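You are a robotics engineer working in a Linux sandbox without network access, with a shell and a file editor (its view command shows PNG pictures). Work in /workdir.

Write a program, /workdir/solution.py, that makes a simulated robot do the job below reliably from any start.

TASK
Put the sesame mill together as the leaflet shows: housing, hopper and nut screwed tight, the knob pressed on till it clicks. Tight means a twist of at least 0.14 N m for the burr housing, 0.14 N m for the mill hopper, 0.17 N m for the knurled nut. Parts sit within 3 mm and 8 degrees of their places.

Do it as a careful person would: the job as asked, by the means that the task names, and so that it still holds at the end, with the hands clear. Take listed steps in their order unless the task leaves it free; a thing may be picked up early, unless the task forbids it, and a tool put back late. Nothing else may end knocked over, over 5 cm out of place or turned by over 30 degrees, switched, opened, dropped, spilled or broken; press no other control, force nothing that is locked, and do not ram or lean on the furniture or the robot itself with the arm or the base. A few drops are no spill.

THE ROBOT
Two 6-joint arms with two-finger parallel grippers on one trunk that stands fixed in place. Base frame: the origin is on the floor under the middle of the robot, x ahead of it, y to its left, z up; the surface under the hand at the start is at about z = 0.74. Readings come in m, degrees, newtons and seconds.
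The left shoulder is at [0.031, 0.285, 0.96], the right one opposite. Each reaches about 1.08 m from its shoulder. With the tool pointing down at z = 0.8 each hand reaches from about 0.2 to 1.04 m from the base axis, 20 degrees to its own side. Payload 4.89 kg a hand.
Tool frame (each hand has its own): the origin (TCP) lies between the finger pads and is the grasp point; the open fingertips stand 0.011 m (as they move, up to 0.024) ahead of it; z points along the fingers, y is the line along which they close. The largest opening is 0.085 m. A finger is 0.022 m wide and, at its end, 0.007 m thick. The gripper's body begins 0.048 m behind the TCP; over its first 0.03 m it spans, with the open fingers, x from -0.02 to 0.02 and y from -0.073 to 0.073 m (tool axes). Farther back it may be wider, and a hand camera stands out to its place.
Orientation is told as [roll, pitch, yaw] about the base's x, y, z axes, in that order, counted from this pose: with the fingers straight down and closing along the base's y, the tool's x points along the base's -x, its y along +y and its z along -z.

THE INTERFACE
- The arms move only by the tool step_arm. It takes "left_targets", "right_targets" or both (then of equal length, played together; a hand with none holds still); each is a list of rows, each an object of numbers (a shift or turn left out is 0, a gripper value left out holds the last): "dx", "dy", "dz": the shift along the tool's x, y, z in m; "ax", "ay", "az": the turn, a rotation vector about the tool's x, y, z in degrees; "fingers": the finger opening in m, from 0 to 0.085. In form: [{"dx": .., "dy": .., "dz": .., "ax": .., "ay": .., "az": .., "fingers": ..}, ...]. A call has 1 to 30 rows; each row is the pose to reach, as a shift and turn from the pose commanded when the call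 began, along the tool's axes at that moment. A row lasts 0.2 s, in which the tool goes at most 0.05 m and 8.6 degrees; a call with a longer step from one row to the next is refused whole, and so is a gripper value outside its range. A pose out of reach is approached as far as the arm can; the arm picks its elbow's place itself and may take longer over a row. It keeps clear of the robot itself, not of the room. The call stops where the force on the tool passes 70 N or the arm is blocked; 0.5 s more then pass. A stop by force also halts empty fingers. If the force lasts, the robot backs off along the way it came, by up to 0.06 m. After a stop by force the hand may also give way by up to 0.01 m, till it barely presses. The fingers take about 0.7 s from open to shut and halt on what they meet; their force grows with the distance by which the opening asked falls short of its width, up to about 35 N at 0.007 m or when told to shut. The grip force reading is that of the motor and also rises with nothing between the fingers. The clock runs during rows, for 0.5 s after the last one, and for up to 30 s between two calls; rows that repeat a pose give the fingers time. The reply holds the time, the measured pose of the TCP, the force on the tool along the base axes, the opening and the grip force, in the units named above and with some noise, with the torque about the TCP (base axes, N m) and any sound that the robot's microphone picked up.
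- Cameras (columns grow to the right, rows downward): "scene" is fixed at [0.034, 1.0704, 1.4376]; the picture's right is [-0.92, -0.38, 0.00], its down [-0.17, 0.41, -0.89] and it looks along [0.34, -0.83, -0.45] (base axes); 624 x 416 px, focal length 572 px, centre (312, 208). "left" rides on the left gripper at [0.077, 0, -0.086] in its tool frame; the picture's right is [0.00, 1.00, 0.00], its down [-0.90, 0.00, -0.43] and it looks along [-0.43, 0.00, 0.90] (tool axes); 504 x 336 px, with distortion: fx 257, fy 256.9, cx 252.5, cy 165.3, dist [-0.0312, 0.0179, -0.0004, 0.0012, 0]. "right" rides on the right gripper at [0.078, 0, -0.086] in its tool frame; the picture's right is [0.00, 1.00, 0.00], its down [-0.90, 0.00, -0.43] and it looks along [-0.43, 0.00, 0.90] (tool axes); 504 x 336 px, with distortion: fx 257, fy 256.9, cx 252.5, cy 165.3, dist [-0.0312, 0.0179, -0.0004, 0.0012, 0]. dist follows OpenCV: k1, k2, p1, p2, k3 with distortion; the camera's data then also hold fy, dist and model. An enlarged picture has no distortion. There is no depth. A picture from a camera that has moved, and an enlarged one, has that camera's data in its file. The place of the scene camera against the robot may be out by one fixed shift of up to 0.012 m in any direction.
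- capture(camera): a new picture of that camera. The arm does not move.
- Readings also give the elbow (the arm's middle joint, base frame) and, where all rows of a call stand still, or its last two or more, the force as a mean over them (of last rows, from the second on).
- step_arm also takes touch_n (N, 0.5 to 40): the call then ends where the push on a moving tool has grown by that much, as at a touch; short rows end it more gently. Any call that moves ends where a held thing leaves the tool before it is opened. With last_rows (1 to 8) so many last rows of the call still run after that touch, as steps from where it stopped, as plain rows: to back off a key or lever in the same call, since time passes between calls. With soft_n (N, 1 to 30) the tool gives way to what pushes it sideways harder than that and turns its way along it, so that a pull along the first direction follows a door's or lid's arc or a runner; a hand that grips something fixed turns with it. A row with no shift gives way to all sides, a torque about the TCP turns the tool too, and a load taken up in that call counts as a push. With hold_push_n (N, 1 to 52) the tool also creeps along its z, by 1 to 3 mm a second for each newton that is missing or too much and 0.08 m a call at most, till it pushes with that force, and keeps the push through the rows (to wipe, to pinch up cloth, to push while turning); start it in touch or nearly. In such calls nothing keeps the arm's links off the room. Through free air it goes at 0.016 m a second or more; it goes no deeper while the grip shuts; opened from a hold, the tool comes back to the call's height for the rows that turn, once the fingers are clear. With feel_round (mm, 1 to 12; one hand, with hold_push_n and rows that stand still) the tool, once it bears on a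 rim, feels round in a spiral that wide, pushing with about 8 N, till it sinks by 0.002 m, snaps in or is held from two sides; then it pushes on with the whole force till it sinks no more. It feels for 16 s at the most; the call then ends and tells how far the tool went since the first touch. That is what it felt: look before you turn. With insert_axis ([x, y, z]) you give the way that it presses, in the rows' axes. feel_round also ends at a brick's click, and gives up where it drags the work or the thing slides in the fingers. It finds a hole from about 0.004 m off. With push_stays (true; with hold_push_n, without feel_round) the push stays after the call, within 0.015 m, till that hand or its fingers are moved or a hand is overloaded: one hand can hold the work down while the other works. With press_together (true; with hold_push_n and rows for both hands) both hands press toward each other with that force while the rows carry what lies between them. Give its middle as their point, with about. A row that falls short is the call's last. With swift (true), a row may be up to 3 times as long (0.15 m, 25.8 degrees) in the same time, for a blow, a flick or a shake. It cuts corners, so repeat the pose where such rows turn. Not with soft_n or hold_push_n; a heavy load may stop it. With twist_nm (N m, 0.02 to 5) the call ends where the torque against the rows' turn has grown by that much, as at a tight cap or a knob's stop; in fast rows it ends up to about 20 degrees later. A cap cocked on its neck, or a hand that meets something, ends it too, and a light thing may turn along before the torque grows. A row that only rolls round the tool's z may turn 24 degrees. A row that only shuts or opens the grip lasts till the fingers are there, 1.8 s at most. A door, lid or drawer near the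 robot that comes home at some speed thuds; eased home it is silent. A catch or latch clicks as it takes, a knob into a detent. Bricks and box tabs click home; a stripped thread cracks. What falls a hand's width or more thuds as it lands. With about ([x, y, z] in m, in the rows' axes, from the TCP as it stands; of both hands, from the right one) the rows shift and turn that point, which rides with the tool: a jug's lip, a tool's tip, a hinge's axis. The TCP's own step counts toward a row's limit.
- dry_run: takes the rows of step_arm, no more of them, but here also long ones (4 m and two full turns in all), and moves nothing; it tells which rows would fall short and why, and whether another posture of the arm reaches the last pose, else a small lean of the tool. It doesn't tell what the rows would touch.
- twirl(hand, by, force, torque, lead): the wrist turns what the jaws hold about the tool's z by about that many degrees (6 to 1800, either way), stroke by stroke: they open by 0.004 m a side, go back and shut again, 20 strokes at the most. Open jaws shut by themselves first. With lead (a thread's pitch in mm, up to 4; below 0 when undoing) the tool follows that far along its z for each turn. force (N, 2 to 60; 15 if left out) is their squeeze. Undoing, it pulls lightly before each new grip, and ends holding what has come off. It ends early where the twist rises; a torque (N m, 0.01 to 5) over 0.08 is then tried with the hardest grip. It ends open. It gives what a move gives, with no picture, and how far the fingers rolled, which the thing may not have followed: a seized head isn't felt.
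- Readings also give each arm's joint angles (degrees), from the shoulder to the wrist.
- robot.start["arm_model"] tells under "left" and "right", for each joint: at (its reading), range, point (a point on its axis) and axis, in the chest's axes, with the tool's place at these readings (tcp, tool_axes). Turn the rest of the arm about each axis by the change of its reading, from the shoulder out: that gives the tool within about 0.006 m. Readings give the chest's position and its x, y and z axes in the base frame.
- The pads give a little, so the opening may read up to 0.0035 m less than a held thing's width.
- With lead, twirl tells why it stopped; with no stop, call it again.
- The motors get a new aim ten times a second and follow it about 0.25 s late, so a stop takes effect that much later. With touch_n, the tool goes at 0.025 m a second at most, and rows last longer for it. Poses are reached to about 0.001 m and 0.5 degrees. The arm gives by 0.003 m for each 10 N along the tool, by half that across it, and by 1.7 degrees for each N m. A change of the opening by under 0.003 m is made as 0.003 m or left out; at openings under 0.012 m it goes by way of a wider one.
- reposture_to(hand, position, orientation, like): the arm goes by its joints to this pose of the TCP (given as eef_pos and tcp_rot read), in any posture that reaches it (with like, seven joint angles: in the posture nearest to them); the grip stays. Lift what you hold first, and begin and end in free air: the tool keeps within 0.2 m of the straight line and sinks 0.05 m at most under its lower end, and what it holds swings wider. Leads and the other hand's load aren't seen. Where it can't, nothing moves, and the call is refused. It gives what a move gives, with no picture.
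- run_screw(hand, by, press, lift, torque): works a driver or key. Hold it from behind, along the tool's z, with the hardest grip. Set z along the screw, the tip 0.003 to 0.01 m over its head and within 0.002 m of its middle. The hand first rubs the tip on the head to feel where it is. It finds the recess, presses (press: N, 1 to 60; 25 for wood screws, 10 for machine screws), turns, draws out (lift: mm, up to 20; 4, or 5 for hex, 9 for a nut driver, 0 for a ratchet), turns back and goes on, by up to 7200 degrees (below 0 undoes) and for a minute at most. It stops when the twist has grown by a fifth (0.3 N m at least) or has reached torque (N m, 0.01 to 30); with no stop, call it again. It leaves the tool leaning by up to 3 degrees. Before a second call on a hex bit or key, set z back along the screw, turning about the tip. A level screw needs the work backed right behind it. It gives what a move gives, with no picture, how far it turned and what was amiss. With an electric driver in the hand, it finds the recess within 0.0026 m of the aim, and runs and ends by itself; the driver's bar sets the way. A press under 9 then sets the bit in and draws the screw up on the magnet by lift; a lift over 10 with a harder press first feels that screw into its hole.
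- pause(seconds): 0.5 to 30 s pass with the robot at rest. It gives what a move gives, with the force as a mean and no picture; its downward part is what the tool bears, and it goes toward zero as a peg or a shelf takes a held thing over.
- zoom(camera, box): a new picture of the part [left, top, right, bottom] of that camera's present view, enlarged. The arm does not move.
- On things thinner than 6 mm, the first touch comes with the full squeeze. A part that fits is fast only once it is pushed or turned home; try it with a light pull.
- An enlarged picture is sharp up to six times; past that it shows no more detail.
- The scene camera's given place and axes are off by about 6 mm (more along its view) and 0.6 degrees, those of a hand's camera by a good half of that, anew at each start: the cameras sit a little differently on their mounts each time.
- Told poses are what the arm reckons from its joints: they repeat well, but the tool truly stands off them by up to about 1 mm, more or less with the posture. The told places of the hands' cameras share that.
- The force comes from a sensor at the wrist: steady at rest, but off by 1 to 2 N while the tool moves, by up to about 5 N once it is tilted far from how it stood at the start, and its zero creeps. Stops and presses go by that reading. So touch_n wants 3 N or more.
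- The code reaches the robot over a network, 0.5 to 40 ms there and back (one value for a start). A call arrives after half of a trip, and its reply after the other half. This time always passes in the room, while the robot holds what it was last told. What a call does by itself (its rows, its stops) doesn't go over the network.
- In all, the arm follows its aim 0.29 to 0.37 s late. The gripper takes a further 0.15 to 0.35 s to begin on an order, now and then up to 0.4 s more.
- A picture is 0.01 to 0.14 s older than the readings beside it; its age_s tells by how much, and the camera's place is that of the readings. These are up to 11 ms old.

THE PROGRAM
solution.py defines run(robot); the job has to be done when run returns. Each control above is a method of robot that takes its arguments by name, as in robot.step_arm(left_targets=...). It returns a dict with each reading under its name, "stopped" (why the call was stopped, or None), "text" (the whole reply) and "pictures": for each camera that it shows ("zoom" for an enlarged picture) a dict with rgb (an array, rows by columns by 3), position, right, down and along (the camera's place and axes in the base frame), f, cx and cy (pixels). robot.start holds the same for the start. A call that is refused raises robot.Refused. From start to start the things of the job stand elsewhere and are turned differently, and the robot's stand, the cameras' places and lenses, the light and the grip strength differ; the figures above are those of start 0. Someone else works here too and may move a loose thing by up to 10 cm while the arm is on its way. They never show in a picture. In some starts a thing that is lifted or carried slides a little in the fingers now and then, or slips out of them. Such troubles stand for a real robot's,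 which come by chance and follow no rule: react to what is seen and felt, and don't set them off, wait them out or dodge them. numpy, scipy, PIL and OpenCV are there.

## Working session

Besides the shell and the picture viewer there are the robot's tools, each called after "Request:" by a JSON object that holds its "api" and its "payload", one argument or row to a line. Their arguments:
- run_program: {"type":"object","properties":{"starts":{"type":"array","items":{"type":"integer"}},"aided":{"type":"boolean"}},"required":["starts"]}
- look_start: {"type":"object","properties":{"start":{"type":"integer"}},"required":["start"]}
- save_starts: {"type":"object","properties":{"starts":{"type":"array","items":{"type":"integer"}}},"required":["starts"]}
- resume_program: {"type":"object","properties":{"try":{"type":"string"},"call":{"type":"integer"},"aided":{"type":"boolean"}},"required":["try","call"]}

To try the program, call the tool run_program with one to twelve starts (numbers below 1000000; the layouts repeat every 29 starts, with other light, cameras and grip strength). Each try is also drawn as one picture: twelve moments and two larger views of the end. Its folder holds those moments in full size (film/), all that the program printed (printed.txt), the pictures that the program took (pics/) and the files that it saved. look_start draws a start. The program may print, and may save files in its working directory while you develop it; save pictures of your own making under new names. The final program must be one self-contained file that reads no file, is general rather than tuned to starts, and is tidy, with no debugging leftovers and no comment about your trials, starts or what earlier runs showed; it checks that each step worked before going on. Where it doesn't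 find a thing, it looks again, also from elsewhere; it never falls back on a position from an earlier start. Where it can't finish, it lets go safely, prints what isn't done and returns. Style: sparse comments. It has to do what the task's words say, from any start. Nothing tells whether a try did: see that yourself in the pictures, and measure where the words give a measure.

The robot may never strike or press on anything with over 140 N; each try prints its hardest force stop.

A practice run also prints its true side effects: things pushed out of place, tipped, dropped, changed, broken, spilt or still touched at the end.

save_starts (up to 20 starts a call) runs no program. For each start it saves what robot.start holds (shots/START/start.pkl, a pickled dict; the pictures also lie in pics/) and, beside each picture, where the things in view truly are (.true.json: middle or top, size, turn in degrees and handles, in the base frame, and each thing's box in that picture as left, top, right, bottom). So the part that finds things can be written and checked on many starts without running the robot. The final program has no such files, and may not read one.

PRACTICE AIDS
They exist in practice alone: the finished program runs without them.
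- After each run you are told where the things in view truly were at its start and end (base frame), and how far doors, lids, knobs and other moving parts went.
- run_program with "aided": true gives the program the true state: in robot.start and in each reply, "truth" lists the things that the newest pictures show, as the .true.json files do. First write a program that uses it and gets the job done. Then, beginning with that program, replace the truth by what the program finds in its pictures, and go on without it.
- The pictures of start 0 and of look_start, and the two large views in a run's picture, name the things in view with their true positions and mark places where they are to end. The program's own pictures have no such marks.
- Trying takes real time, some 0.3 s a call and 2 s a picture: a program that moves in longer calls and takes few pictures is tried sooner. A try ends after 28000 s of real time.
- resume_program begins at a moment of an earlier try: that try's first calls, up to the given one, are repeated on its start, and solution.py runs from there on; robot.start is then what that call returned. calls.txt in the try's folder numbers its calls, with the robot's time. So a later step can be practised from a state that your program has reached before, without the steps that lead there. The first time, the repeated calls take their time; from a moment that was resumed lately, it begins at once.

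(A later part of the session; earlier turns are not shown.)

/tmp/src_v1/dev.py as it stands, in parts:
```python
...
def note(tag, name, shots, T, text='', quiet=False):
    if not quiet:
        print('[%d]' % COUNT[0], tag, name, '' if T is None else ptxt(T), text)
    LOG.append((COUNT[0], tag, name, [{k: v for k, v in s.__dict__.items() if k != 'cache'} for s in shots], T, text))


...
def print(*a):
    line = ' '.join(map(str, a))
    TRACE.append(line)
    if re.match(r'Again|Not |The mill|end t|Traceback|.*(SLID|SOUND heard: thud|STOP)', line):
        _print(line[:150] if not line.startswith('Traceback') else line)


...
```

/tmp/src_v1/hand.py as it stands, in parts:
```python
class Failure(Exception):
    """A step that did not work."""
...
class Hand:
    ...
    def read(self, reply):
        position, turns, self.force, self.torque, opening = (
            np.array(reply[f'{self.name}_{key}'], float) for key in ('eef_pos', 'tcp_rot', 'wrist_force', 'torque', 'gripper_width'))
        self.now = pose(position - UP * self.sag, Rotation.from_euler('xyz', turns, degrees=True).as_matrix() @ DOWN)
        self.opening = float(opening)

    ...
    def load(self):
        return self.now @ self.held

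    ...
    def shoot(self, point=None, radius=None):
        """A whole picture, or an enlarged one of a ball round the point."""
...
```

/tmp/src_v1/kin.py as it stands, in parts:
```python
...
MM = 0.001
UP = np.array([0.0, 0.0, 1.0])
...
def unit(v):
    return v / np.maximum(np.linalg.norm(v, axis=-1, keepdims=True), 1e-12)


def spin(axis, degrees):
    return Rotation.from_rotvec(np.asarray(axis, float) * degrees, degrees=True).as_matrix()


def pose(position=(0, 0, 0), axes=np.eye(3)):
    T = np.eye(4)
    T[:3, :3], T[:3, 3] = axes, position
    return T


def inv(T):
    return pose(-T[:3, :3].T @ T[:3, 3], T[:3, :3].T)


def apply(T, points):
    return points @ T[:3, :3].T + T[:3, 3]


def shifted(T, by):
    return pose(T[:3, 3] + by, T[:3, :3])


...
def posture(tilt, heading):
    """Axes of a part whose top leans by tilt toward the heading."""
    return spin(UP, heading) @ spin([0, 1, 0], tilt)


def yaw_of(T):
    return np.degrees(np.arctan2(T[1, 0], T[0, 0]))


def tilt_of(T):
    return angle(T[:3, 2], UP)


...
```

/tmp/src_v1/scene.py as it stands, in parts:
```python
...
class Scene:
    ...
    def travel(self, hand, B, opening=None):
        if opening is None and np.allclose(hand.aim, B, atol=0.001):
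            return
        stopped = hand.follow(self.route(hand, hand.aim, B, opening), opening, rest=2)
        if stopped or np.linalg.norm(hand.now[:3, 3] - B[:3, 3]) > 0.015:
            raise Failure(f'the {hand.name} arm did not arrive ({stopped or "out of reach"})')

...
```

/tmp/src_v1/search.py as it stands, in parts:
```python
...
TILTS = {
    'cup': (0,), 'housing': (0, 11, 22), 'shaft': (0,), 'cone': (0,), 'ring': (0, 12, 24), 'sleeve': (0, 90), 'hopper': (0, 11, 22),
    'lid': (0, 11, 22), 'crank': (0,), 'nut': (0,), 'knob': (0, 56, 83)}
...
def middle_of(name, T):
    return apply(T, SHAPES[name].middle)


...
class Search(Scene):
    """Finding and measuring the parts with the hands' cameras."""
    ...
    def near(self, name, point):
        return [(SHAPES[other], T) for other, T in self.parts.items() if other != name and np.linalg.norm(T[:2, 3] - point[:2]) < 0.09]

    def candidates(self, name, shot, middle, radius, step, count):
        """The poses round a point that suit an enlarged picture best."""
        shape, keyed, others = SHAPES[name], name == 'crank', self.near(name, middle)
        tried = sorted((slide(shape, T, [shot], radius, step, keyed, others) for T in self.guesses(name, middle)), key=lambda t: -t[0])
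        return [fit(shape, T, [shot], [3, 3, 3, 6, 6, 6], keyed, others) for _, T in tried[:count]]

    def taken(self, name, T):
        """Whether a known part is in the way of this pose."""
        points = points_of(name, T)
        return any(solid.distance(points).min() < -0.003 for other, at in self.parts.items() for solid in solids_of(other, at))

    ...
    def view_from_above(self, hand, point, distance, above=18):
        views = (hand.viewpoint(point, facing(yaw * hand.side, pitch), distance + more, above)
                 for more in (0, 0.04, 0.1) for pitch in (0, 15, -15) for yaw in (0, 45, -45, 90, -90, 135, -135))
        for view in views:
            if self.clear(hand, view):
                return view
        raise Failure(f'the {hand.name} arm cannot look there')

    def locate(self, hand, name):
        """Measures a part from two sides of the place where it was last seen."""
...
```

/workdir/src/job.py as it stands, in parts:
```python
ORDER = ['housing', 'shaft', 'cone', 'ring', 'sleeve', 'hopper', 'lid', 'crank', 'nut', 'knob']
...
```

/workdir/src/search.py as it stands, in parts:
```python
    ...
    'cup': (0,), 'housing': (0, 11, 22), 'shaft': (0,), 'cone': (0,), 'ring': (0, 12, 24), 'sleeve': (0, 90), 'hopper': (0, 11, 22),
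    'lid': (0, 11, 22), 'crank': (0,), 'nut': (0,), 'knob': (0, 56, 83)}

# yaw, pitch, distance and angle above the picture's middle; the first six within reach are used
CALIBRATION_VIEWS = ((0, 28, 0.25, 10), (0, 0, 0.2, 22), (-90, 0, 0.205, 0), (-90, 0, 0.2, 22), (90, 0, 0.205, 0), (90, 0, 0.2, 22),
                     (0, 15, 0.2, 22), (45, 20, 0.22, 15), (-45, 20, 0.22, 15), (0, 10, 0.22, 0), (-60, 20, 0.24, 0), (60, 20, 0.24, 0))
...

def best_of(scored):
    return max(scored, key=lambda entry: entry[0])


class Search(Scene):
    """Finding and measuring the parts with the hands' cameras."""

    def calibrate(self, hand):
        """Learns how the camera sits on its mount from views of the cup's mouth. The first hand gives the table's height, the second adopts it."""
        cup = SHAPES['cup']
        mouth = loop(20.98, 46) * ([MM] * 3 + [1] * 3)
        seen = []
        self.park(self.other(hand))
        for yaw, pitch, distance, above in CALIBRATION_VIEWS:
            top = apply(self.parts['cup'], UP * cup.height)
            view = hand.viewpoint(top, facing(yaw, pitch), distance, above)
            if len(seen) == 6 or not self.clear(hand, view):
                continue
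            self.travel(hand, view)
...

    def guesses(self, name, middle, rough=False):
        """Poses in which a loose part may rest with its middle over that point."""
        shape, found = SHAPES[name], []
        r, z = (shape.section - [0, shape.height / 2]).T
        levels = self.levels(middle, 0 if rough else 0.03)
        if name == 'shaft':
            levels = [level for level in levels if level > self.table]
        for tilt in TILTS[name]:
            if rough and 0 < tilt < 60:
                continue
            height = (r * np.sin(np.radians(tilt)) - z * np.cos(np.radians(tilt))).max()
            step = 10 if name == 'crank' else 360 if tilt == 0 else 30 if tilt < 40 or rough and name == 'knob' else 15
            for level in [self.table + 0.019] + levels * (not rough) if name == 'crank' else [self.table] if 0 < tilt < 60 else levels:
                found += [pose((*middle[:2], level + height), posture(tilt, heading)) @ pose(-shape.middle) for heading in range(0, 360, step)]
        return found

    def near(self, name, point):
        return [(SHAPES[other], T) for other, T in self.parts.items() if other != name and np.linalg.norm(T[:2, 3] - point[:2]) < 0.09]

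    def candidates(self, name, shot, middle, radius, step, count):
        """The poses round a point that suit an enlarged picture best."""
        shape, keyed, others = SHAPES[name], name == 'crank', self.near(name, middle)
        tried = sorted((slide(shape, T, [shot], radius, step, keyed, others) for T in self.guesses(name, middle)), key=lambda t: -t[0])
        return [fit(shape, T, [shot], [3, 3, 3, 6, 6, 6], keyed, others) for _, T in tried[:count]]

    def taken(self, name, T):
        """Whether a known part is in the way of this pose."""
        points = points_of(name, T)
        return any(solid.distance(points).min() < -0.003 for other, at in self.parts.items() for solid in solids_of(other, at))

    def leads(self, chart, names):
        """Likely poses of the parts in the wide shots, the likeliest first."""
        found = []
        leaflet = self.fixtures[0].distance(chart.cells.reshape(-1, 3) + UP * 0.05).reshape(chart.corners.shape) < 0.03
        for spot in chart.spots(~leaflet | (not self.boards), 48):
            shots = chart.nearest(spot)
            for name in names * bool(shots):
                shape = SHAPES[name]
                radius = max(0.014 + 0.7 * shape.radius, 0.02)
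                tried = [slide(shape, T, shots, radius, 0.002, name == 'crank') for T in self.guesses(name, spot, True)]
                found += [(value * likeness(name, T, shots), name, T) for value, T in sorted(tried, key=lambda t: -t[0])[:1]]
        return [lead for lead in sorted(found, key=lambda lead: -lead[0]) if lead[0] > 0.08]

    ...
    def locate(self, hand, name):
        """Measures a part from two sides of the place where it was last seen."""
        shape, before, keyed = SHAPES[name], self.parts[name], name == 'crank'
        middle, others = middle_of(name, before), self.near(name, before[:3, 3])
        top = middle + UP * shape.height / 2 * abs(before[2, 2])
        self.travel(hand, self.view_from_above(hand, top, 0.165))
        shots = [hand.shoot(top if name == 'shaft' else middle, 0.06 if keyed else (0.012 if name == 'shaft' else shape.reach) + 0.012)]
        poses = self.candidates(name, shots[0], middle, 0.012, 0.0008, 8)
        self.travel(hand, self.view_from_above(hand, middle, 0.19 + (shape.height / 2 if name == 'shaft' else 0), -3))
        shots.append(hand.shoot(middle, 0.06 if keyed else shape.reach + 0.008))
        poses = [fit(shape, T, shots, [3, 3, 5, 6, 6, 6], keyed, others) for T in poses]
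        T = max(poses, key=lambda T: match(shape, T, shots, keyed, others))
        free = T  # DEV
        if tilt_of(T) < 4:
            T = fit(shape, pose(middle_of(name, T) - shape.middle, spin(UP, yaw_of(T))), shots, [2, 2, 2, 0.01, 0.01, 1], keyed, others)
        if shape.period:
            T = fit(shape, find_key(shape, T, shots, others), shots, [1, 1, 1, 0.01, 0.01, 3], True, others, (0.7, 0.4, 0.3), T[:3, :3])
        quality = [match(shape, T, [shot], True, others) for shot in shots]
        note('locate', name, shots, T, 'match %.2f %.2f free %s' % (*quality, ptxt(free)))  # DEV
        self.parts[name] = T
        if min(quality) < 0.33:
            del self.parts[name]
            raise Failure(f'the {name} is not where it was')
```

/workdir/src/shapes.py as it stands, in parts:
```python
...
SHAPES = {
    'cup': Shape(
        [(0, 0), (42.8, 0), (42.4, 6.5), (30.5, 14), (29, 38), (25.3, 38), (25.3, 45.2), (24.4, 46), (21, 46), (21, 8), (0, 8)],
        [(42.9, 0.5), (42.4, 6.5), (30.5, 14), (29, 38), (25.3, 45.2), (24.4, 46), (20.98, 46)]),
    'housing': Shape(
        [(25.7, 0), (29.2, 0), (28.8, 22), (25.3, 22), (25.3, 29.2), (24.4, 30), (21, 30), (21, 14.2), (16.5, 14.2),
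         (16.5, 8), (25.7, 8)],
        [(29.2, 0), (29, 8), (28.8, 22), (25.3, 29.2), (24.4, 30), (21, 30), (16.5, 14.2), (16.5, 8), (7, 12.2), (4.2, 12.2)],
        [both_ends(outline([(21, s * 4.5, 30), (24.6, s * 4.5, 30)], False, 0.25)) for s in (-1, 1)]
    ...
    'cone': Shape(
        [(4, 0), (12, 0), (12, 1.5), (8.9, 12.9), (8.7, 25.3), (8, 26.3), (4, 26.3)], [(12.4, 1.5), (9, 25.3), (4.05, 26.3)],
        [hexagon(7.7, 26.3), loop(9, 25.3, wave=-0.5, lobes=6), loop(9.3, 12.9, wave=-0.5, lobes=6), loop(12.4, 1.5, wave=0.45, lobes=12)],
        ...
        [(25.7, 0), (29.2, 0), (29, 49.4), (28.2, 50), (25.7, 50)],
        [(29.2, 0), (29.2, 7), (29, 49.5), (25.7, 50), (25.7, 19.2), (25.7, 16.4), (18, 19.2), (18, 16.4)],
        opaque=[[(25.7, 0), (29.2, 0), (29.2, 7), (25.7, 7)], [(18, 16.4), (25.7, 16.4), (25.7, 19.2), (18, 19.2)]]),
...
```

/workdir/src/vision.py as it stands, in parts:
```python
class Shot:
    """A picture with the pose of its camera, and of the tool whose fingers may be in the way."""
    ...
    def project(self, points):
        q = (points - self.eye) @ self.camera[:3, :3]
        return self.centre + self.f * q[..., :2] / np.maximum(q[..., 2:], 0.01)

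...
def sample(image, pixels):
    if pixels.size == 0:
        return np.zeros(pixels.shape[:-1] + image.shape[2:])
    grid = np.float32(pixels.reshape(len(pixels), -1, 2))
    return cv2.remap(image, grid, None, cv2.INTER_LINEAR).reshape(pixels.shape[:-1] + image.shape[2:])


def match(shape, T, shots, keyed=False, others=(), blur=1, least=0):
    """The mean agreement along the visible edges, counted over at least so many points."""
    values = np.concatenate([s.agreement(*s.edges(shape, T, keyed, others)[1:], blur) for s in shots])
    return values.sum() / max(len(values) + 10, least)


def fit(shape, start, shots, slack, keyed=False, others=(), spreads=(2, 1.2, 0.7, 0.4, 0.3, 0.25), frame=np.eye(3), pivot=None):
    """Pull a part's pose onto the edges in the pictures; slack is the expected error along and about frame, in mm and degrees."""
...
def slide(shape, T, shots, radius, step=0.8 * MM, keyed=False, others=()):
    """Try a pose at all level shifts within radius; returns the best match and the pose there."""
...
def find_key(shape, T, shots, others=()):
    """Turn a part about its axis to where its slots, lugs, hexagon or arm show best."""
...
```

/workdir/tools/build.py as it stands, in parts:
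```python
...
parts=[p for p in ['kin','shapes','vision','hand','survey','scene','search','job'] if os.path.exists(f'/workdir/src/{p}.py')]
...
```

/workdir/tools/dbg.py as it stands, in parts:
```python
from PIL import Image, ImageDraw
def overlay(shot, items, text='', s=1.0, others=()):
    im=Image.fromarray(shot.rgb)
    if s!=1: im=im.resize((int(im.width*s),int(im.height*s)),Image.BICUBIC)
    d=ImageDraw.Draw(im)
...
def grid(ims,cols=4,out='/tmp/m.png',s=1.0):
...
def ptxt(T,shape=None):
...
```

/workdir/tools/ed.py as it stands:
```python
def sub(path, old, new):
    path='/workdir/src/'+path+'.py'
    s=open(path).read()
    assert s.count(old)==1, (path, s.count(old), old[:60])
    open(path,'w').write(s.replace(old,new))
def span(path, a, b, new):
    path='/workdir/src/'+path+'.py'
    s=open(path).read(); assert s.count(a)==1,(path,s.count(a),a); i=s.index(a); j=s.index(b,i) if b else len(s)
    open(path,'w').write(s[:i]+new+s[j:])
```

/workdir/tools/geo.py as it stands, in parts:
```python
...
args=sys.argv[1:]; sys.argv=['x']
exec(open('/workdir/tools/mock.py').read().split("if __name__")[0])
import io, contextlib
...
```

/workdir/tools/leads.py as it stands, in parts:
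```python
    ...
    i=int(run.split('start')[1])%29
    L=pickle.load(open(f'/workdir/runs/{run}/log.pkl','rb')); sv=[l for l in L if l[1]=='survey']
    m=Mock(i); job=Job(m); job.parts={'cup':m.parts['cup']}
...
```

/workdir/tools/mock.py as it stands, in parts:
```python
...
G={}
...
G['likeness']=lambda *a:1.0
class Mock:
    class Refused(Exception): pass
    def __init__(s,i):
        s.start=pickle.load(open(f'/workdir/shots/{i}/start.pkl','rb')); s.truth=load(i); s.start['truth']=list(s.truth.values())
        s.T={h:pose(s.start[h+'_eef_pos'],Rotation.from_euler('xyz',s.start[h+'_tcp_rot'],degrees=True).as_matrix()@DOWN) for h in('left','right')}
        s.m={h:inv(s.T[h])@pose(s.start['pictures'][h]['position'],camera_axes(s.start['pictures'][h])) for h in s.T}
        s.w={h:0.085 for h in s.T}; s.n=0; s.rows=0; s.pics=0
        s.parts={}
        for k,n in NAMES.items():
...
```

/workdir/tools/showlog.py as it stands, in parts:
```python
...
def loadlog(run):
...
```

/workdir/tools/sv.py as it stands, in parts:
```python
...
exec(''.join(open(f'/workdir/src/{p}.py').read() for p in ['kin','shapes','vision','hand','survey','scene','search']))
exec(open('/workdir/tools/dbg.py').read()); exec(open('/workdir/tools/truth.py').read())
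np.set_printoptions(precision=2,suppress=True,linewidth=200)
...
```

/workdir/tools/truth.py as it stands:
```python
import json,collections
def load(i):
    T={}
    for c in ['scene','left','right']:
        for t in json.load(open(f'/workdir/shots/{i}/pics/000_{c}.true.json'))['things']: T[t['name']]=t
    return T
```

View /tmp/m.png

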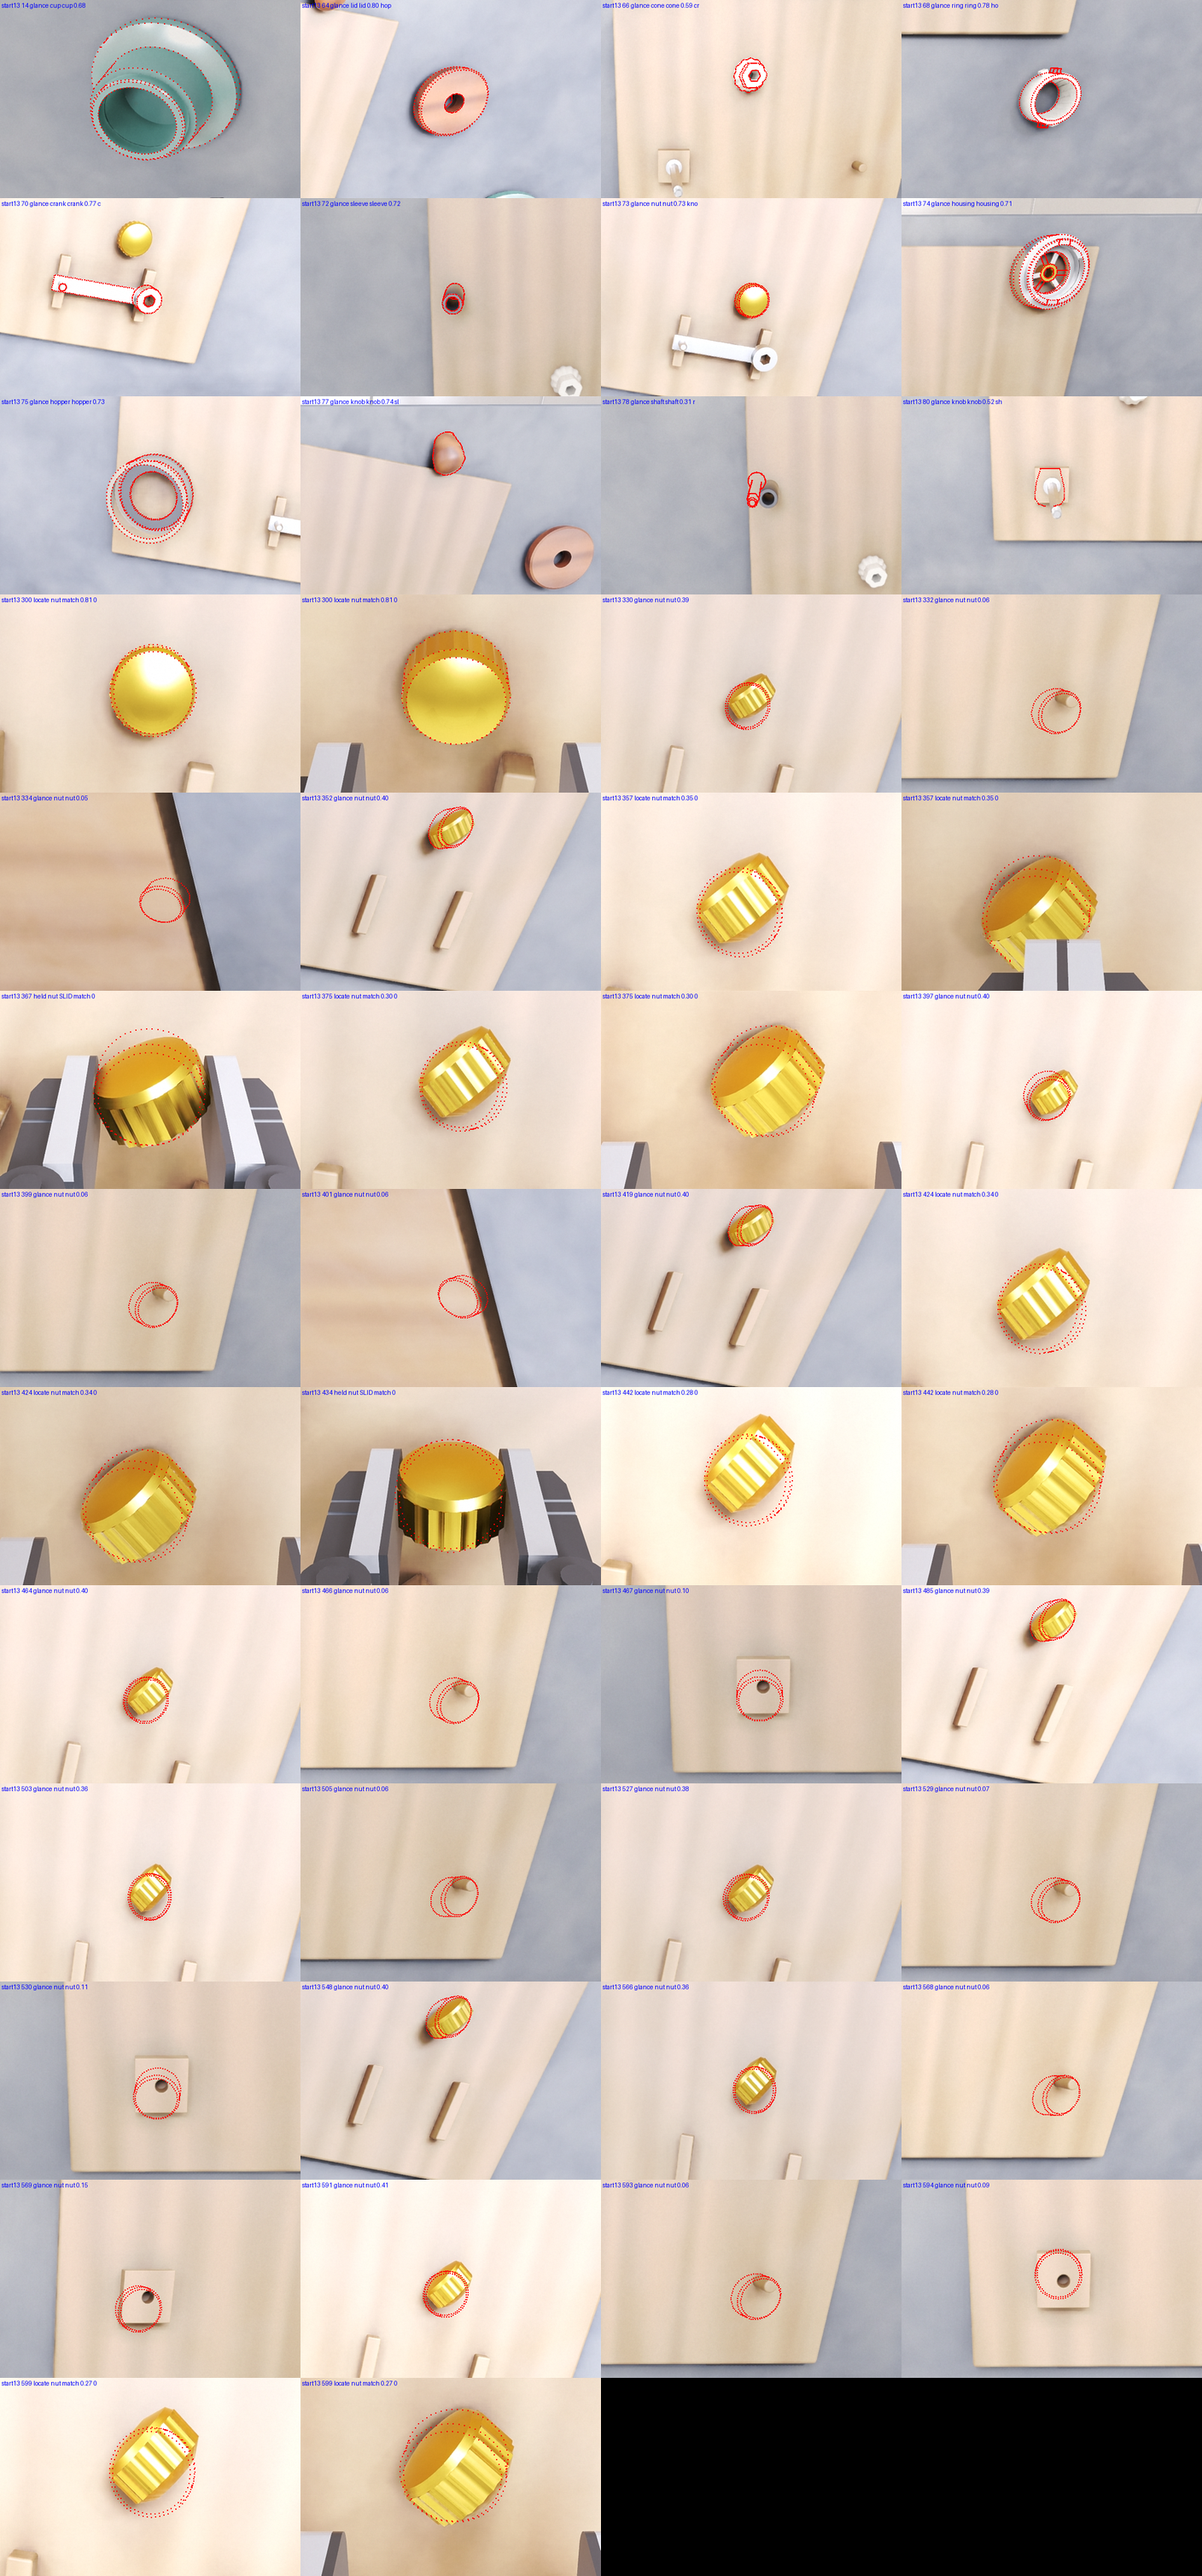

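```bash
cd /workdir && grep -h " locate " runs/03[2-6]*/trace.txt | awk '{print $3, $(NF-7), $(NF-6)}' | sort | awk '{a[$1]=a[$1]" "$2"/"$3} END{for(k in a) print k, a[k]}'; grep -h " held " runs/03[2-6]*/trace.txt | awk '{print $3, $9, $11}' | sort | awk '{a[$1]=a[$1]" "substr($2,1,1)$3} END{for(k in a) print k, a[k]}'; cat runs/034_start18/trace.txt | cut -c1-170 | grep -v "glance\|calibrate cup\|stroke"
```

```text
shaft  0.56/0.46 0.63/0.52 0.71/0.45 0.74/0.51
nut  0.27/0.33 0.28/0.37 0.30/0.40 0.34/0.37 0.35/0.36 0.61/0.56 0.76/0.68 0.81/0.72 0.84/0.68 0.84/0.72
hopper  0.62/0.71 0.66/0.69 0.67/0.69 0.69/0.74 0.70/0.80 0.72/0.74
lid  0.79/0.75 0.81/0.75 0.82/0.75 0.83/0.80 0.88/0.74
ring  0.71/0.69 0.72/0.50 0.72/0.59 0.73/0.65
knob  0.76/0.79 0.80/0.76 0.80/0.79 0.82/0.80
cup  0.73/0.76
crank  0.73/0.73 0.74/0.75 0.75/0.73 0.75/0.75 0.77/0.77
cone  0.65/0.61 0.70/0.70 0.75/0.72 0.76/0.72
sleeve  0.81/0.69 0.83/0.72 0.83/0.73 0.84/0.67
housing  0.75/0.74 0.77/0.62 0.81/0.53 0.82/0.68
shaft  S0.56 k0.41 k0.43 k0.51
nut  S0.25 S0.33 S0.68 S0.71 k0.70 k0.71
hopper  k0.63 k0.64 k0.67 k0.68 k0.69 k0.71
lid  k0.76 k0.77 k0.78 k0.79 k0.83
stopped  tthing tthing tthing
ring  S0.50 k0.41 k0.49 k0.52
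knob  k0.73 k0.76 k0.78 k0.79
cup  k0.74
crank  S0.70 S0.74 k0.71 k0.72 k0.73
cone  S0.46 S0.69 k0.68 k0.74
sleeve  S0.67 S0.69 S0.71 S0.73
housing  k0.63 k0.70 k0.71 k0.73
calibrate left 6 [ -2.88   1.33  -6.1    2.96   0.74  -0.34 622.88 -77.6  786.82] 0.123
calibrate right 6 [ -1.12   0.46  -1.8   -0.81  -0.71  -3.52 622.95 -77.52 786.53] 0.14
boards [[0.555, 0.245, -4.5], [0.57, -0.343, -4.5]] leaflet (757.5 -10.0 740.8 t0.0>0 y-1.5)
[73] snapshot pre_housing t=147
[78] locate housing (462.3 236.1 750.2 t0.0>42 y163.4) match 0.82 0.68 free (462.4 236.1 750.2 t0.1>175 y0.1)
[85] gripped housing 0.0581 merit 18.0 (462.7 236.4 780.5 t0.4>164 y-2.1)
[88] mill cup (622.8 -77.4 740.9 t0.0>22 y0.0) match 0.78
[89] held housing (602.0 -23.7 805.8 t0.6>115 y-85.1) kept match 0.73 (-0.6 -0.3 -30.3 t0.4>-14 y165.5) -> (-0.7 -0.2 -30.5 t0.4>-25 y165.2)
[93] lowered housing left 4.8 palm -69.2 True [-0.1  0.4  1.7]
[93] snapshot housing_on t=180
[115] snapshot pre_shaft t=221
[119] locate shaft (640.1 159.0 750.3 t0.0>-158 y25.7) match 0.74 0.51 free (640.2 159.0 750.4 t0.1>-170 y-0.0)
[126] gripped shaft 0.0067 merit 18.0 (640.5 158.7 846.0 t0.4>142 y-4.0)
[129] mill housing (623.9 -78.7 779.0 t0.0>19 y95.4) match 0.78
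[130] held shaft (681.0 -78.3 827.0 t0.1>-85 y29.9) kept match 0.41 (-0.9 0.6 -95.7 t0.4>-35 y29.7) -> (-0.8 -0.1 -95.7 t0.2>-27 y29.8)
[134] lowered shaft left 0.4 palm -113.2 True [0.1 0.7 1.4]
[136] snapshot pre_cone t=251
[140] locate cone (606.8 292.8 750.1 t0.0>-179 y-22.8) match 0.76 0.72 free (607.2 292.6 750.6 t1.5>178 y0.0)
[147] gripped cone 0.0181 merit 18.0 (606.8 292.7 789.3 t0.4>160 y6.9)
[150] mill housing (623.7 -78.2 779.0 t0.0>1 y95.4) match 0.70
[151] shaft tip (623.3 -78.3 780.0 t0.0>99 y29.4) match 0.58
[152] held cone (679.7 -79.8 904.9 t0.2>-110 y-29.7) kept match 0.68 (-0.3 0.2 -39.2 t0.4>-27 y-29.7) -> (-0.4 -0.2 -39.3 t0.4>-26 y-28.9)
[156] lowered cone left 7.6 palm 7.9 False [-0.2  0.5  0.3]
[159] check cone (623.7 -78.2 794.1 t0.2>-164 y-30.5) match 0.63 up 0.3
[159] snapshot pre_ring t=286
[163] locate ring (748.4 254.9 741.5 t0.0>-112 y-102.7) match 0.72 0.59 free (748.8 255.0 741.2 t1.1>-161 y-90.3)
[170] gripped ring 0.0407 merit 18.0 (748.8 254.9 781.7 t0.5>-76 y2.6)
[173] mill housing (623.4 -78.3 779.0 t0.0>-124 y95.4) match 0.76
[174] held ring (680.3 -58.9 903.8 t1.4>-146 y-84.5) SLID match 0.50 (-0.3 -0.4 -40.2 t0.5>101 y-105.3) -> (0.8 -0.1 -41.3 t1.5>-175 y-105.4)
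[178] lowered ring left 6.5 palm 6.5 False [-0.2  0.8  0.5]
[181] check ring (623.3 -78.0 793.3 t0.1>-156 y-84.3) match 0.63 up 0.0
[181] snapshot pre_sleeve t=320
[185] locate sleeve (504.6 446.5 740.1 t4.6>177 y0.1) match 0.81 0.69 free (504.6 446.5 740.1 t4.6>177 y0.1)
[192] gripped sleeve 0.0148 merit 18.0 (500.7 446.2 788.0 t4.6>-178 y0.0)
[195] mill housing (623.5 -78.3 779.0 t0.0>-127 y95.4) match 0.73
[196] shaft tip (623.4 -78.3 780.0 t0.0>137 y28.6) match 0.57
[197] held sleeve (679.9 -80.3 898.9 t4.9>-0 y0.3) SLID match 0.69 (0.0 0.1 -48.1 t0.4>89 y0.1) -> (-2.0 -0.4 -49.6 t4.8>3 y0.0)
[201] lowered sleeve left -1.1 palm -27.2 True [0.2 0.5 1.7]
[203] snapshot pre_hopper t=357
[208] locate hopper (679.4 -441.9 750.2 t0.0>178 y0.0) match 0.66 0.69 free (679.5 -441.9 750.2 t0.2>164 y0.0)
[214] gripped hopper 0.0581 merit 18.0 (679.3 -441.7 799.4 t0.1>45 y0.0)
[217] mill housing (623.6 -78.2 779.0 t0.0>-129 y95.4) match 0.65
[218] held hopper (602.6 -23.7 903.8 t0.4>-3 y109.9) kept match 0.63 (0.2 -0.1 -49.2 t0.1>-136 y0.0) -> (0.2 -0.0 -49.1 t0.3>-179 y-0.1)
[222] lowered hopper left 4.4 palm -9.5 True [ 0.  -0.2  1.8]
[222] snapshot hopper_on t=394
[244] snapshot pre_lid t=436
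[248] locate lid (497.7 -432.2 750.4 t0.0>156 y-179.9) match 0.81 0.75 free (497.7 -432.2 750.4 t0.2>142 y-179.9)
[255] gripped lid 0.0581 merit 18.0 (497.2 -432.3 778.4 t0.0>0 y0.2)
[258] mill hopper (624.5 -78.7 801.4 t0.0>114 y-0.0) match 0.76
[259] shaft tip (624.2 -78.6 780.1 t0.0>103 y30.2) match 0.58
[260] held lid (681.7 -79.0 906.1 t0.1>-164 y-180.0) kept match 0.77 (0.5 0.1 -28.0 t0.0>156 y179.9) -> (0.4 0.0 -28.0 t0.0>117 y179.9)
[264] lowered lid left 0.2 palm -31.5 True [-0.2  0.7  2.3]
[266] snapshot pre_crank t=469
[270] locate crank (665.3 -279.7 760.7 t0.0>-175 y-93.9) match 0.73 0.73 free (665.5 -279.7 760.8 t1.6>169 y-94.1)
[277] gripped crank 0.0189 merit 18.0 (665.5 -279.1 787.4 t0.5>-94 y-93.9)
[281] mill lid (625.1 -78.9 844.5 t0.0>151 y-179.9) match 0.82
[282] shaft tip (624.4 -79.3 780.0 t0.0>-26 y29.9) match 0.52
[283] held crank (624.6 -20.2 906.1 t1.7>-88 y89.9) SLID match 0.70 (0.8 -0.2 -26.6 t0.5>-180 y0.0) -> (1.0 0.1 -27.8 t1.5>175 y-0.2)
[287] lowered crank left -0.1 palm -51.1 True [0.1 0.3 1.1]
[290] snapshot pre_nut t=511
[294] locate nut (570.0 -325.0 749.8 t0.0>153 y-0.0) match 0.84 0.72 free (570.2 -325.1 749.7 t0.8>145 y-0.0)
[301] gripped nut 0.0237 merit 18.0 (570.2 -324.7 777.4 t0.0>0 y-0.2)
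[305] mill lid (624.7 -78.7 844.5 t0.0>119 y-179.9) match 0.70
[306] shaft tip (624.5 -77.7 780.0 t0.0>-150 y33.5) match 0.48
[307] crank crank (624.6 -78.3 864.3 t5.0>93 y94.4) match 0.68
[308] held nut (621.3 -21.9 906.0 t0.3>68 y94.8) kept match 0.71 (-0.2 -0.3 -27.6 t0.0>153 y0.2) -> (-0.1 0.0 -27.5 t0.0>12 y0.2)
[312] lowered nut left 6.2 palm -62.5 True [-0.3  0.4  1.2]
[312] snapshot nut_on t=546
[398] twists [0.26 0.22 0.37 0.27 0.21 0.34 0.31 0.18 0.29]
[403] snapshot pre_knob t=723
[408] locate knob (690.2 -207.1 751.4 t84.1>179 y167.5) match 0.82 0.80 free (690.2 -207.1 751.4 t84.1>179 y167.5)
stand up 17.34865171804149 (664.9 -206.6 778.3 t26.1>179 y-1.1) (701.2 -191.8 740.8 t0.0>0 y90.0) (701.2 -215.9 768.7 t58.0>-90 y-90.0)
[415] gripped knob 0.0237 merit 18.0 (665.6 -207.0 778.0 t25.7>179 y-1.3)
[418] held knob (701.9 -191.6 760.4 t0.5>145 y90.1) kept match 0.79 (10.6 0.4 -34.6 t58.4>-180 y-179.6) -> (10.7 0.3 -34.5 t58.4>-179 y-179.2)
[426] locate knob (701.4 -190.9 741.5 t0.0>24 y-0.0) match 0.80 0.76 free (701.2 -191.3 741.6 t1.2>50 y-0.0)
[433] gripped knob 0.0237 merit 18.0 (701.0 -190.8 777.1 t0.4>-34 y-0.0)
[436] mill lid (621.4 -77.5 844.5 t0.0>123 y-179.9) match 0.63
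[437] crank crank (621.2 -77.1 864.3 t2.2>-95 y92.2) match 0.71
[438] held knob (677.7 -10.4 910.4 t0.2>143 y-0.1) kept match 0.78 (0.6 -0.3 -35.6 t0.4>146 y-0.0) -> (0.5 -0.0 -35.7 t0.4>143 y-0.1)
[442] lowered knob left -2.1 palm -59.9 True [-0.2 -1.4  1.9]
[442] snapshot knob_on t=789
[450] press 14 [-1.   1.4 14. ] (618.8 -8.2 917.6 t0.4>-144 y2.0) False
[451] SOUND heard: snap
[451] press 24 [-0.2  3.9 22.4] (619.3 -6.7 916.0 t0.9>-106 y2.1) True
The mill is put together.
end t=809 calls=454
```

```bash
cd /workdir && cat > /tmp/e2.py <<'EOF'
exec(open('/workdir/tools/ed.py').read())
sub('shapes', "[(12.4, 1.5), (9, 25.3), (4.05, 26.3)],", "[(12.4, 1.5), (9, 25.3), (4.05, 26.3), (4.05, 0)],")
sub('shapes', "(25.7, 16.4), (18, 19.2), (18, 16.4)],", "(25.7, 16.4), (18, 19.2), (18, 16.4), (25.7, 0)],")
sub('shapes', "(16.5, 14.2), (16.5, 8), (7, 12.2), (4.2, 12.2)],", "(16.5, 14.2), (16.5, 8), (7, 12.2), (4.2, 12.2), (25.7, 0)],")
# search
sub('search', """'lid': (0, 11, 22), 'crank': (0,), 'nut': (0,), 'knob': (0, 56, 83)}
""", """'lid': (0, 11, 22), 'crank': (0,), 'nut': (0,), 'knob': (0, 56, 83)}
# the further ones after a fall
FALLEN = {'housing': (90, 180), 'shaft': (92,), 'cone': (98, 180), 'ring': (90, 180), 'hopper': (90, 180), 'lid': (90, 180), 'nut': (90, 180)}
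""")
span('search', "    def guesses(self", "    def near(self", '''    def tilts(self, name):
        return [TILTS[name], FALLEN[name]] if name in self.upset and name in FALLEN else [TILTS[name]]

    def guesses(self, name, middle, tilts, rough=False):
        """Poses in which a loose part may rest with its middle over that point."""
        shape, found = SHAPES[name], []
        r, z = (shape.section - [0, shape.height / 2]).T
        for tilt in tilts:
            leaning = 0 < tilt < 60
            levels = [self.table] * (not rough) if leaning else self.levels(middle, 0 if rough else 0.03)
            step = 360 if tilt in (0, 180) else 6 if name == 'shaft' else 30 if tilt < 40 or rough and name != 'sleeve' else 15
            if name == 'shaft' and tilt == 0:
                levels = [level for level in levels if level > self.table]
            if name == 'crank':
                step, levels = 10, [self.table + 0.019] + levels * (not rough or name in self.upset)
            height = (r * np.sin(np.radians(tilt)) - z * np.cos(np.radians(tilt))).max()
            found += [pose((*middle[:2], level + height), posture(tilt, heading)) @ pose(-shape.middle)
                      for level in levels for heading in range(0, 360, step)]
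        return found

''')
span('search', "        tried = sorted((slide(shape, T, [shot], radius, step, keyed, others)", "    def taken(self", '''        found = []
        for tilts in self.tilts(name):
            tried = sorted((slide(shape, T, [shot], radius, step, keyed, others) for T in self.guesses(name, middle, tilts)), key=lambda t: -t[0])
            found += [fit(shape, T, [shot], [3, 3, 3, 6, 6, 6], keyed, others) for _, T in tried[:count]]
        return found

''')
sub('search', """                tried = [slide(shape, T, shots, radius, 0.002, name == 'crank') for T in self.guesses(name, spot, True)]
""", """                poses = self.guesses(name, spot, sum(self.tilts(name), ()), True)
                # a lying shaft stands out by its collar
                poses = [T @ pose((0, 0, 0.04)) if name == 'shaft' and lies(T) else T for T in poses]
                tried = [slide(shape, T, shots, radius, 0.002, name == 'crank') for T in poses]
""")
sub('search', '''def best_of(scored):''', '''def lies(T):
    return tilt_of(T) > 40


def best_of(scored):''')
span('search', "        top = middle + UP * shape.height / 2 * abs(before[2, 2])", None, '''        top, tall = middle + UP * shape.height / 2 * abs(before[2, 2]), name == 'shaft' and not lies(before)
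        self.travel(hand, self.view_from_above(hand, top, 0.165))
        shots = [hand.shoot(top, 0.024) if tall else hand.shoot(middle, 0.06 if keyed else shape.reach + 0.012)]
        poses = self.candidates(name, shots[0], middle, 0.012, 0.0008, 8)
        if not poses:
            del self.parts[name]
            raise Failure(f'the {name} is not where it was')
        self.travel(hand, self.view_from_above(hand, middle, 0.19 + tall * shape.height / 2, -3))
        shots.append(hand.shoot(middle, 0.06 if keyed else shape.reach + 0.008))
        poses = [fit(shape, T, shots, [3, 3, 5, 6, 6, 6], keyed, others) for T in poses]
        T = max(poses, key=lambda T: match(shape, T, shots, keyed, others) - 0.03 * (tilt_of(T) > 140))
        free = T  # DEV
        if tilt_of(T) < 6.5:
            T = fit(shape, pose(middle_of(name, T) - shape.middle, spin(UP, yaw_of(T))), shots, [2, 2, 2, 0.01, 0.01, 1], keyed, others)
        if shape.period:
            T = fit(shape, find_key(shape, T, shots, others), shots, [1, 1, 1, 0.01, 0.01, 3], True, others, (0.7, 0.4, 0.3), T[:3, :3])
        quality = [match(shape, T, [shot], True, others) for shot in shots]
        note('locate', name, shots, T, 'match %.2f %.2f free %s' % (*quality, ptxt(free)))  # DEV
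        self.parts[name] = T
        if min(quality) < 0.3 or np.mean(quality) < (0.36 if name in self.upset else 0.42):
            del self.parts[name]
            raise Failure(f'the {name} is not where it was')
''')
sub('search', '''    """Finding and measuring the parts with the hands' cameras."""
''', '''    """Finding and measuring the parts with the hands' cameras."""

    def __init__(self, robot):
        super().__init__(robot)
        self.upset = set()
''')
EOF
python /tmp/e2.py && python tools/build.py --out /tmp/sol.py && cat > /tmp/t_loc.py <<'EOF'
"""replays locate on logged pictures"""
import sys, pickle, glob, re, time, os
args=sys.argv[1:]; sys.argv=['x']
os.environ.setdefault('SOL','/tmp/sol.py')
exec(open('/workdir/tools/mock.py').read().split("class Mock")[0])
exec(open('/workdir/tools/dbg.py').read())
def mk(d):
    s=Shot.__new__(Shot); s.__dict__.update(d); s.cache={}; return s
pat,upset=args[0],int(args[1]); ims=[]
G['note']=lambda tag,name,shots,T,text='',quiet=False:(res.append((T,text)))
for run in args[2:]:
  for d in sorted(glob.glob('/workdir/runs/'+run+'*')):
    st=sorted(glob.glob(d+'/state_pre_housing.pkl'))
    if not st: continue
    st=pickle.load(open(st[0],'rb'))['job']
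    for n,tag,name,shots,T,text in pickle.load(open(d+'/log.pkl','rb')):
        if tag!='locate' or not re.search(pat,name): continue
        job=Search.__new__(Search); job.__dict__.update(st); job.parts={k:v for k,v in st['parts'].items() if k in ORDER[ORDER.index(name):]} if name in ORDER else {}
        job.parts[name]=shifted(T,np.array([0.002,-0.002,0])); job.upset={name} if upset else set()
        job.travel=lambda *a:None; job.view_from_above=lambda *a:None
        S=[mk(s) for s in shots]; it=iter(S)
        class H: shoot=staticmethod(lambda *a:next(it))
        res=[]; t=time.time()
        try: job.locate(H,name); ok='ok'
        except Failure: ok='FAIL'
        print(d[14:],n,name,'was',ptxt(T),text[6:15],'now',ptxt(res[0][0]),res[0][1][6:15],ok,'%.1fs'%(time.time()-t),flush=True)
        ims+=[overlay(s,[(SHAPES[name],res[0][0])],'%s %d'%(d[14:],n)) for s in S]
grid(ims[:24],4,s=0.7)
EOF
cp /tmp/t_loc.py tools/relocate.py; python tools/relocate.py nut 1 034_start13
```

```text
034_start13 300 nut was 658.9 -182.9 749.7 tilt 0.0 yaw -0.0 0.81 0.72 now 658.9 -182.8 749.7 tilt 0.0 yaw -0.0 0.81 0.72 ok 0.5s
034_start13 357 nut was 649.4 -193.4 744.7 tilt 9.5 yaw -0.2 0.35 0.36 now 649.8 -188.0 762.4 tilt 89.6 yaw -165.1 0.46 0.63 ok 0.4s
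034_start13 375 nut was 649.0 -189.2 744.8 tilt 14.4 yaw -0.5 0.30 0.40 now 649.6 -185.6 762.3 tilt 89.6 yaw -173.3 0.44 0.61 ok 0.4s
034_start13 424 nut was 650.0 -189.9 744.2 tilt 14.4 yaw -0.5 0.34 0.37 now 649.5 -185.5 761.5 tilt 88.5 yaw -155.3 0.43 0.59 ok 0.4s
034_start13 442 nut was 647.9 -191.7 744.3 tilt 8.9 yaw -0.3 0.28 0.37 now 647.7 -186.3 762.9 tilt 89.8 yaw -142.1 0.42 0.56 ok 0.4s
034_start13 599 nut was 647.8 -192.4 743.9 tilt 7.1 yaw -0.0 0.27 0.33 now 647.4 -186.5 763.6 tilt 90.1 yaw 38.0 0.40 0.54 ok 0.4s
```

View /tmp/m.png

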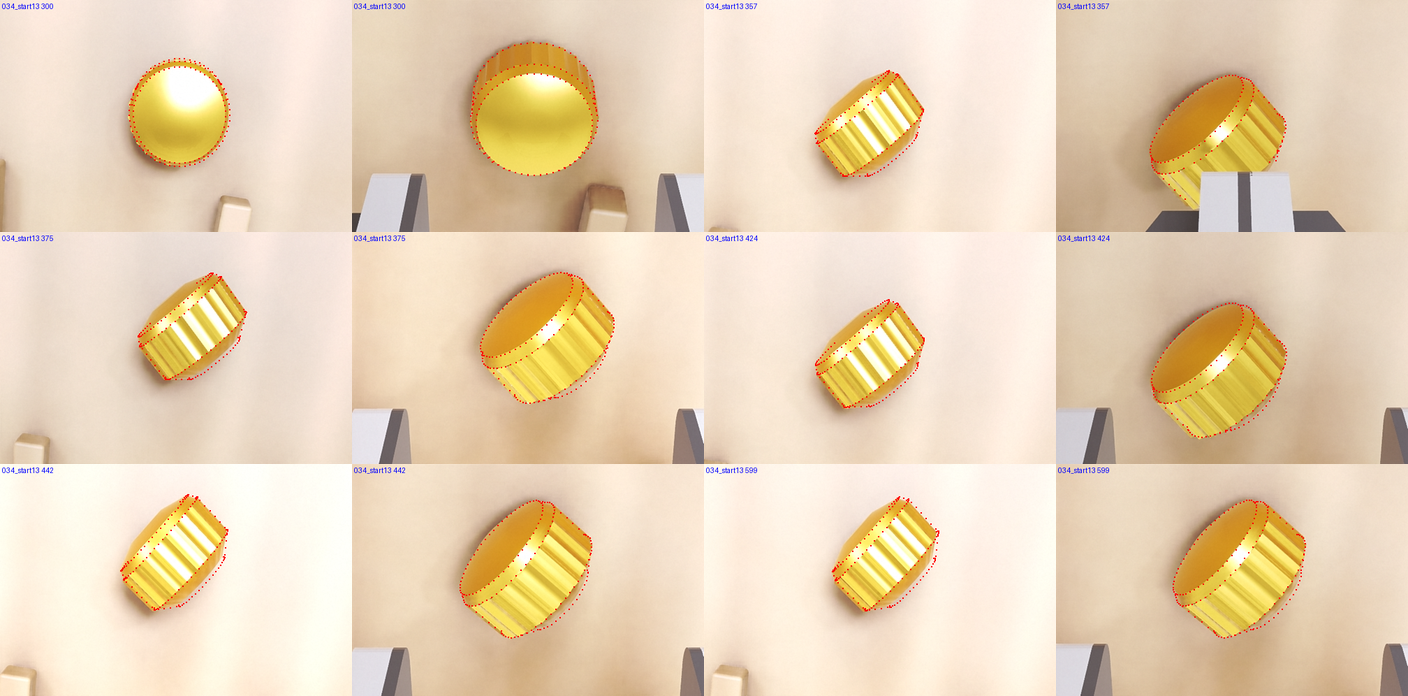

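```bash
cd /workdir && cat > /tmp/t2.py <<'EOF'
import sys; sys.argv=['x']
exec(open('/workdir/tools/showlog.py').read().split("if __name__")[0])
L=loadlog('034_start13')
ims=[]
for n,tag,name,shots,T,text in L:
    if tag=='locate' and n in (375,442):
        s=shots[0]; shape=SHAPES['nut']
        best=max((fit(shape,slide(shape,pose((0.649,-0.188,0.7625),posture(90,h))@pose(-shape.middle),shots,0.012)[1],shots,[3,3,3,6,6,6]) for h in range(0,360,15)),key=lambda T:match(shape,T,shots))
        # resample on the axial plane facing the camera
        eye=apply(inv(best),s.eye); side=unit(np.cross(eye*[1,1,0],UP)); print('elev',np.degrees(np.arctan2(eye[2]-0.008,np.hypot(*eye[:2]))))
        r,z=np.meshgrid(np.arange(-16,16,0.05),np.arange(20,-4,-0.05))
        P=apply(best,(r[...,None]*side+z[...,None]*UP)*MM)
        im=sample(s.rgb,s.project(P)).copy()
        for zz in (0,4,8,12,16): cv2.line(im,(0,int((20-zz)*20)),(60,int((20-zz)*20)),(255,0,0),1)
        for rr,zz in shape.section/MM:
            for sg in(1,-1): cv2.circle(im,(int((sg*rr+16)*20),int((20-zz)*20)),2,(255,0,0),-1)
        ims.append(im)
from PIL import Image; Image.fromarray(np.hstack(ims)).save('/tmp/m.png')
EOF
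python /tmp/t2.py
```

```text
elev 6.00125383545671
elev 4.160941373604365
```

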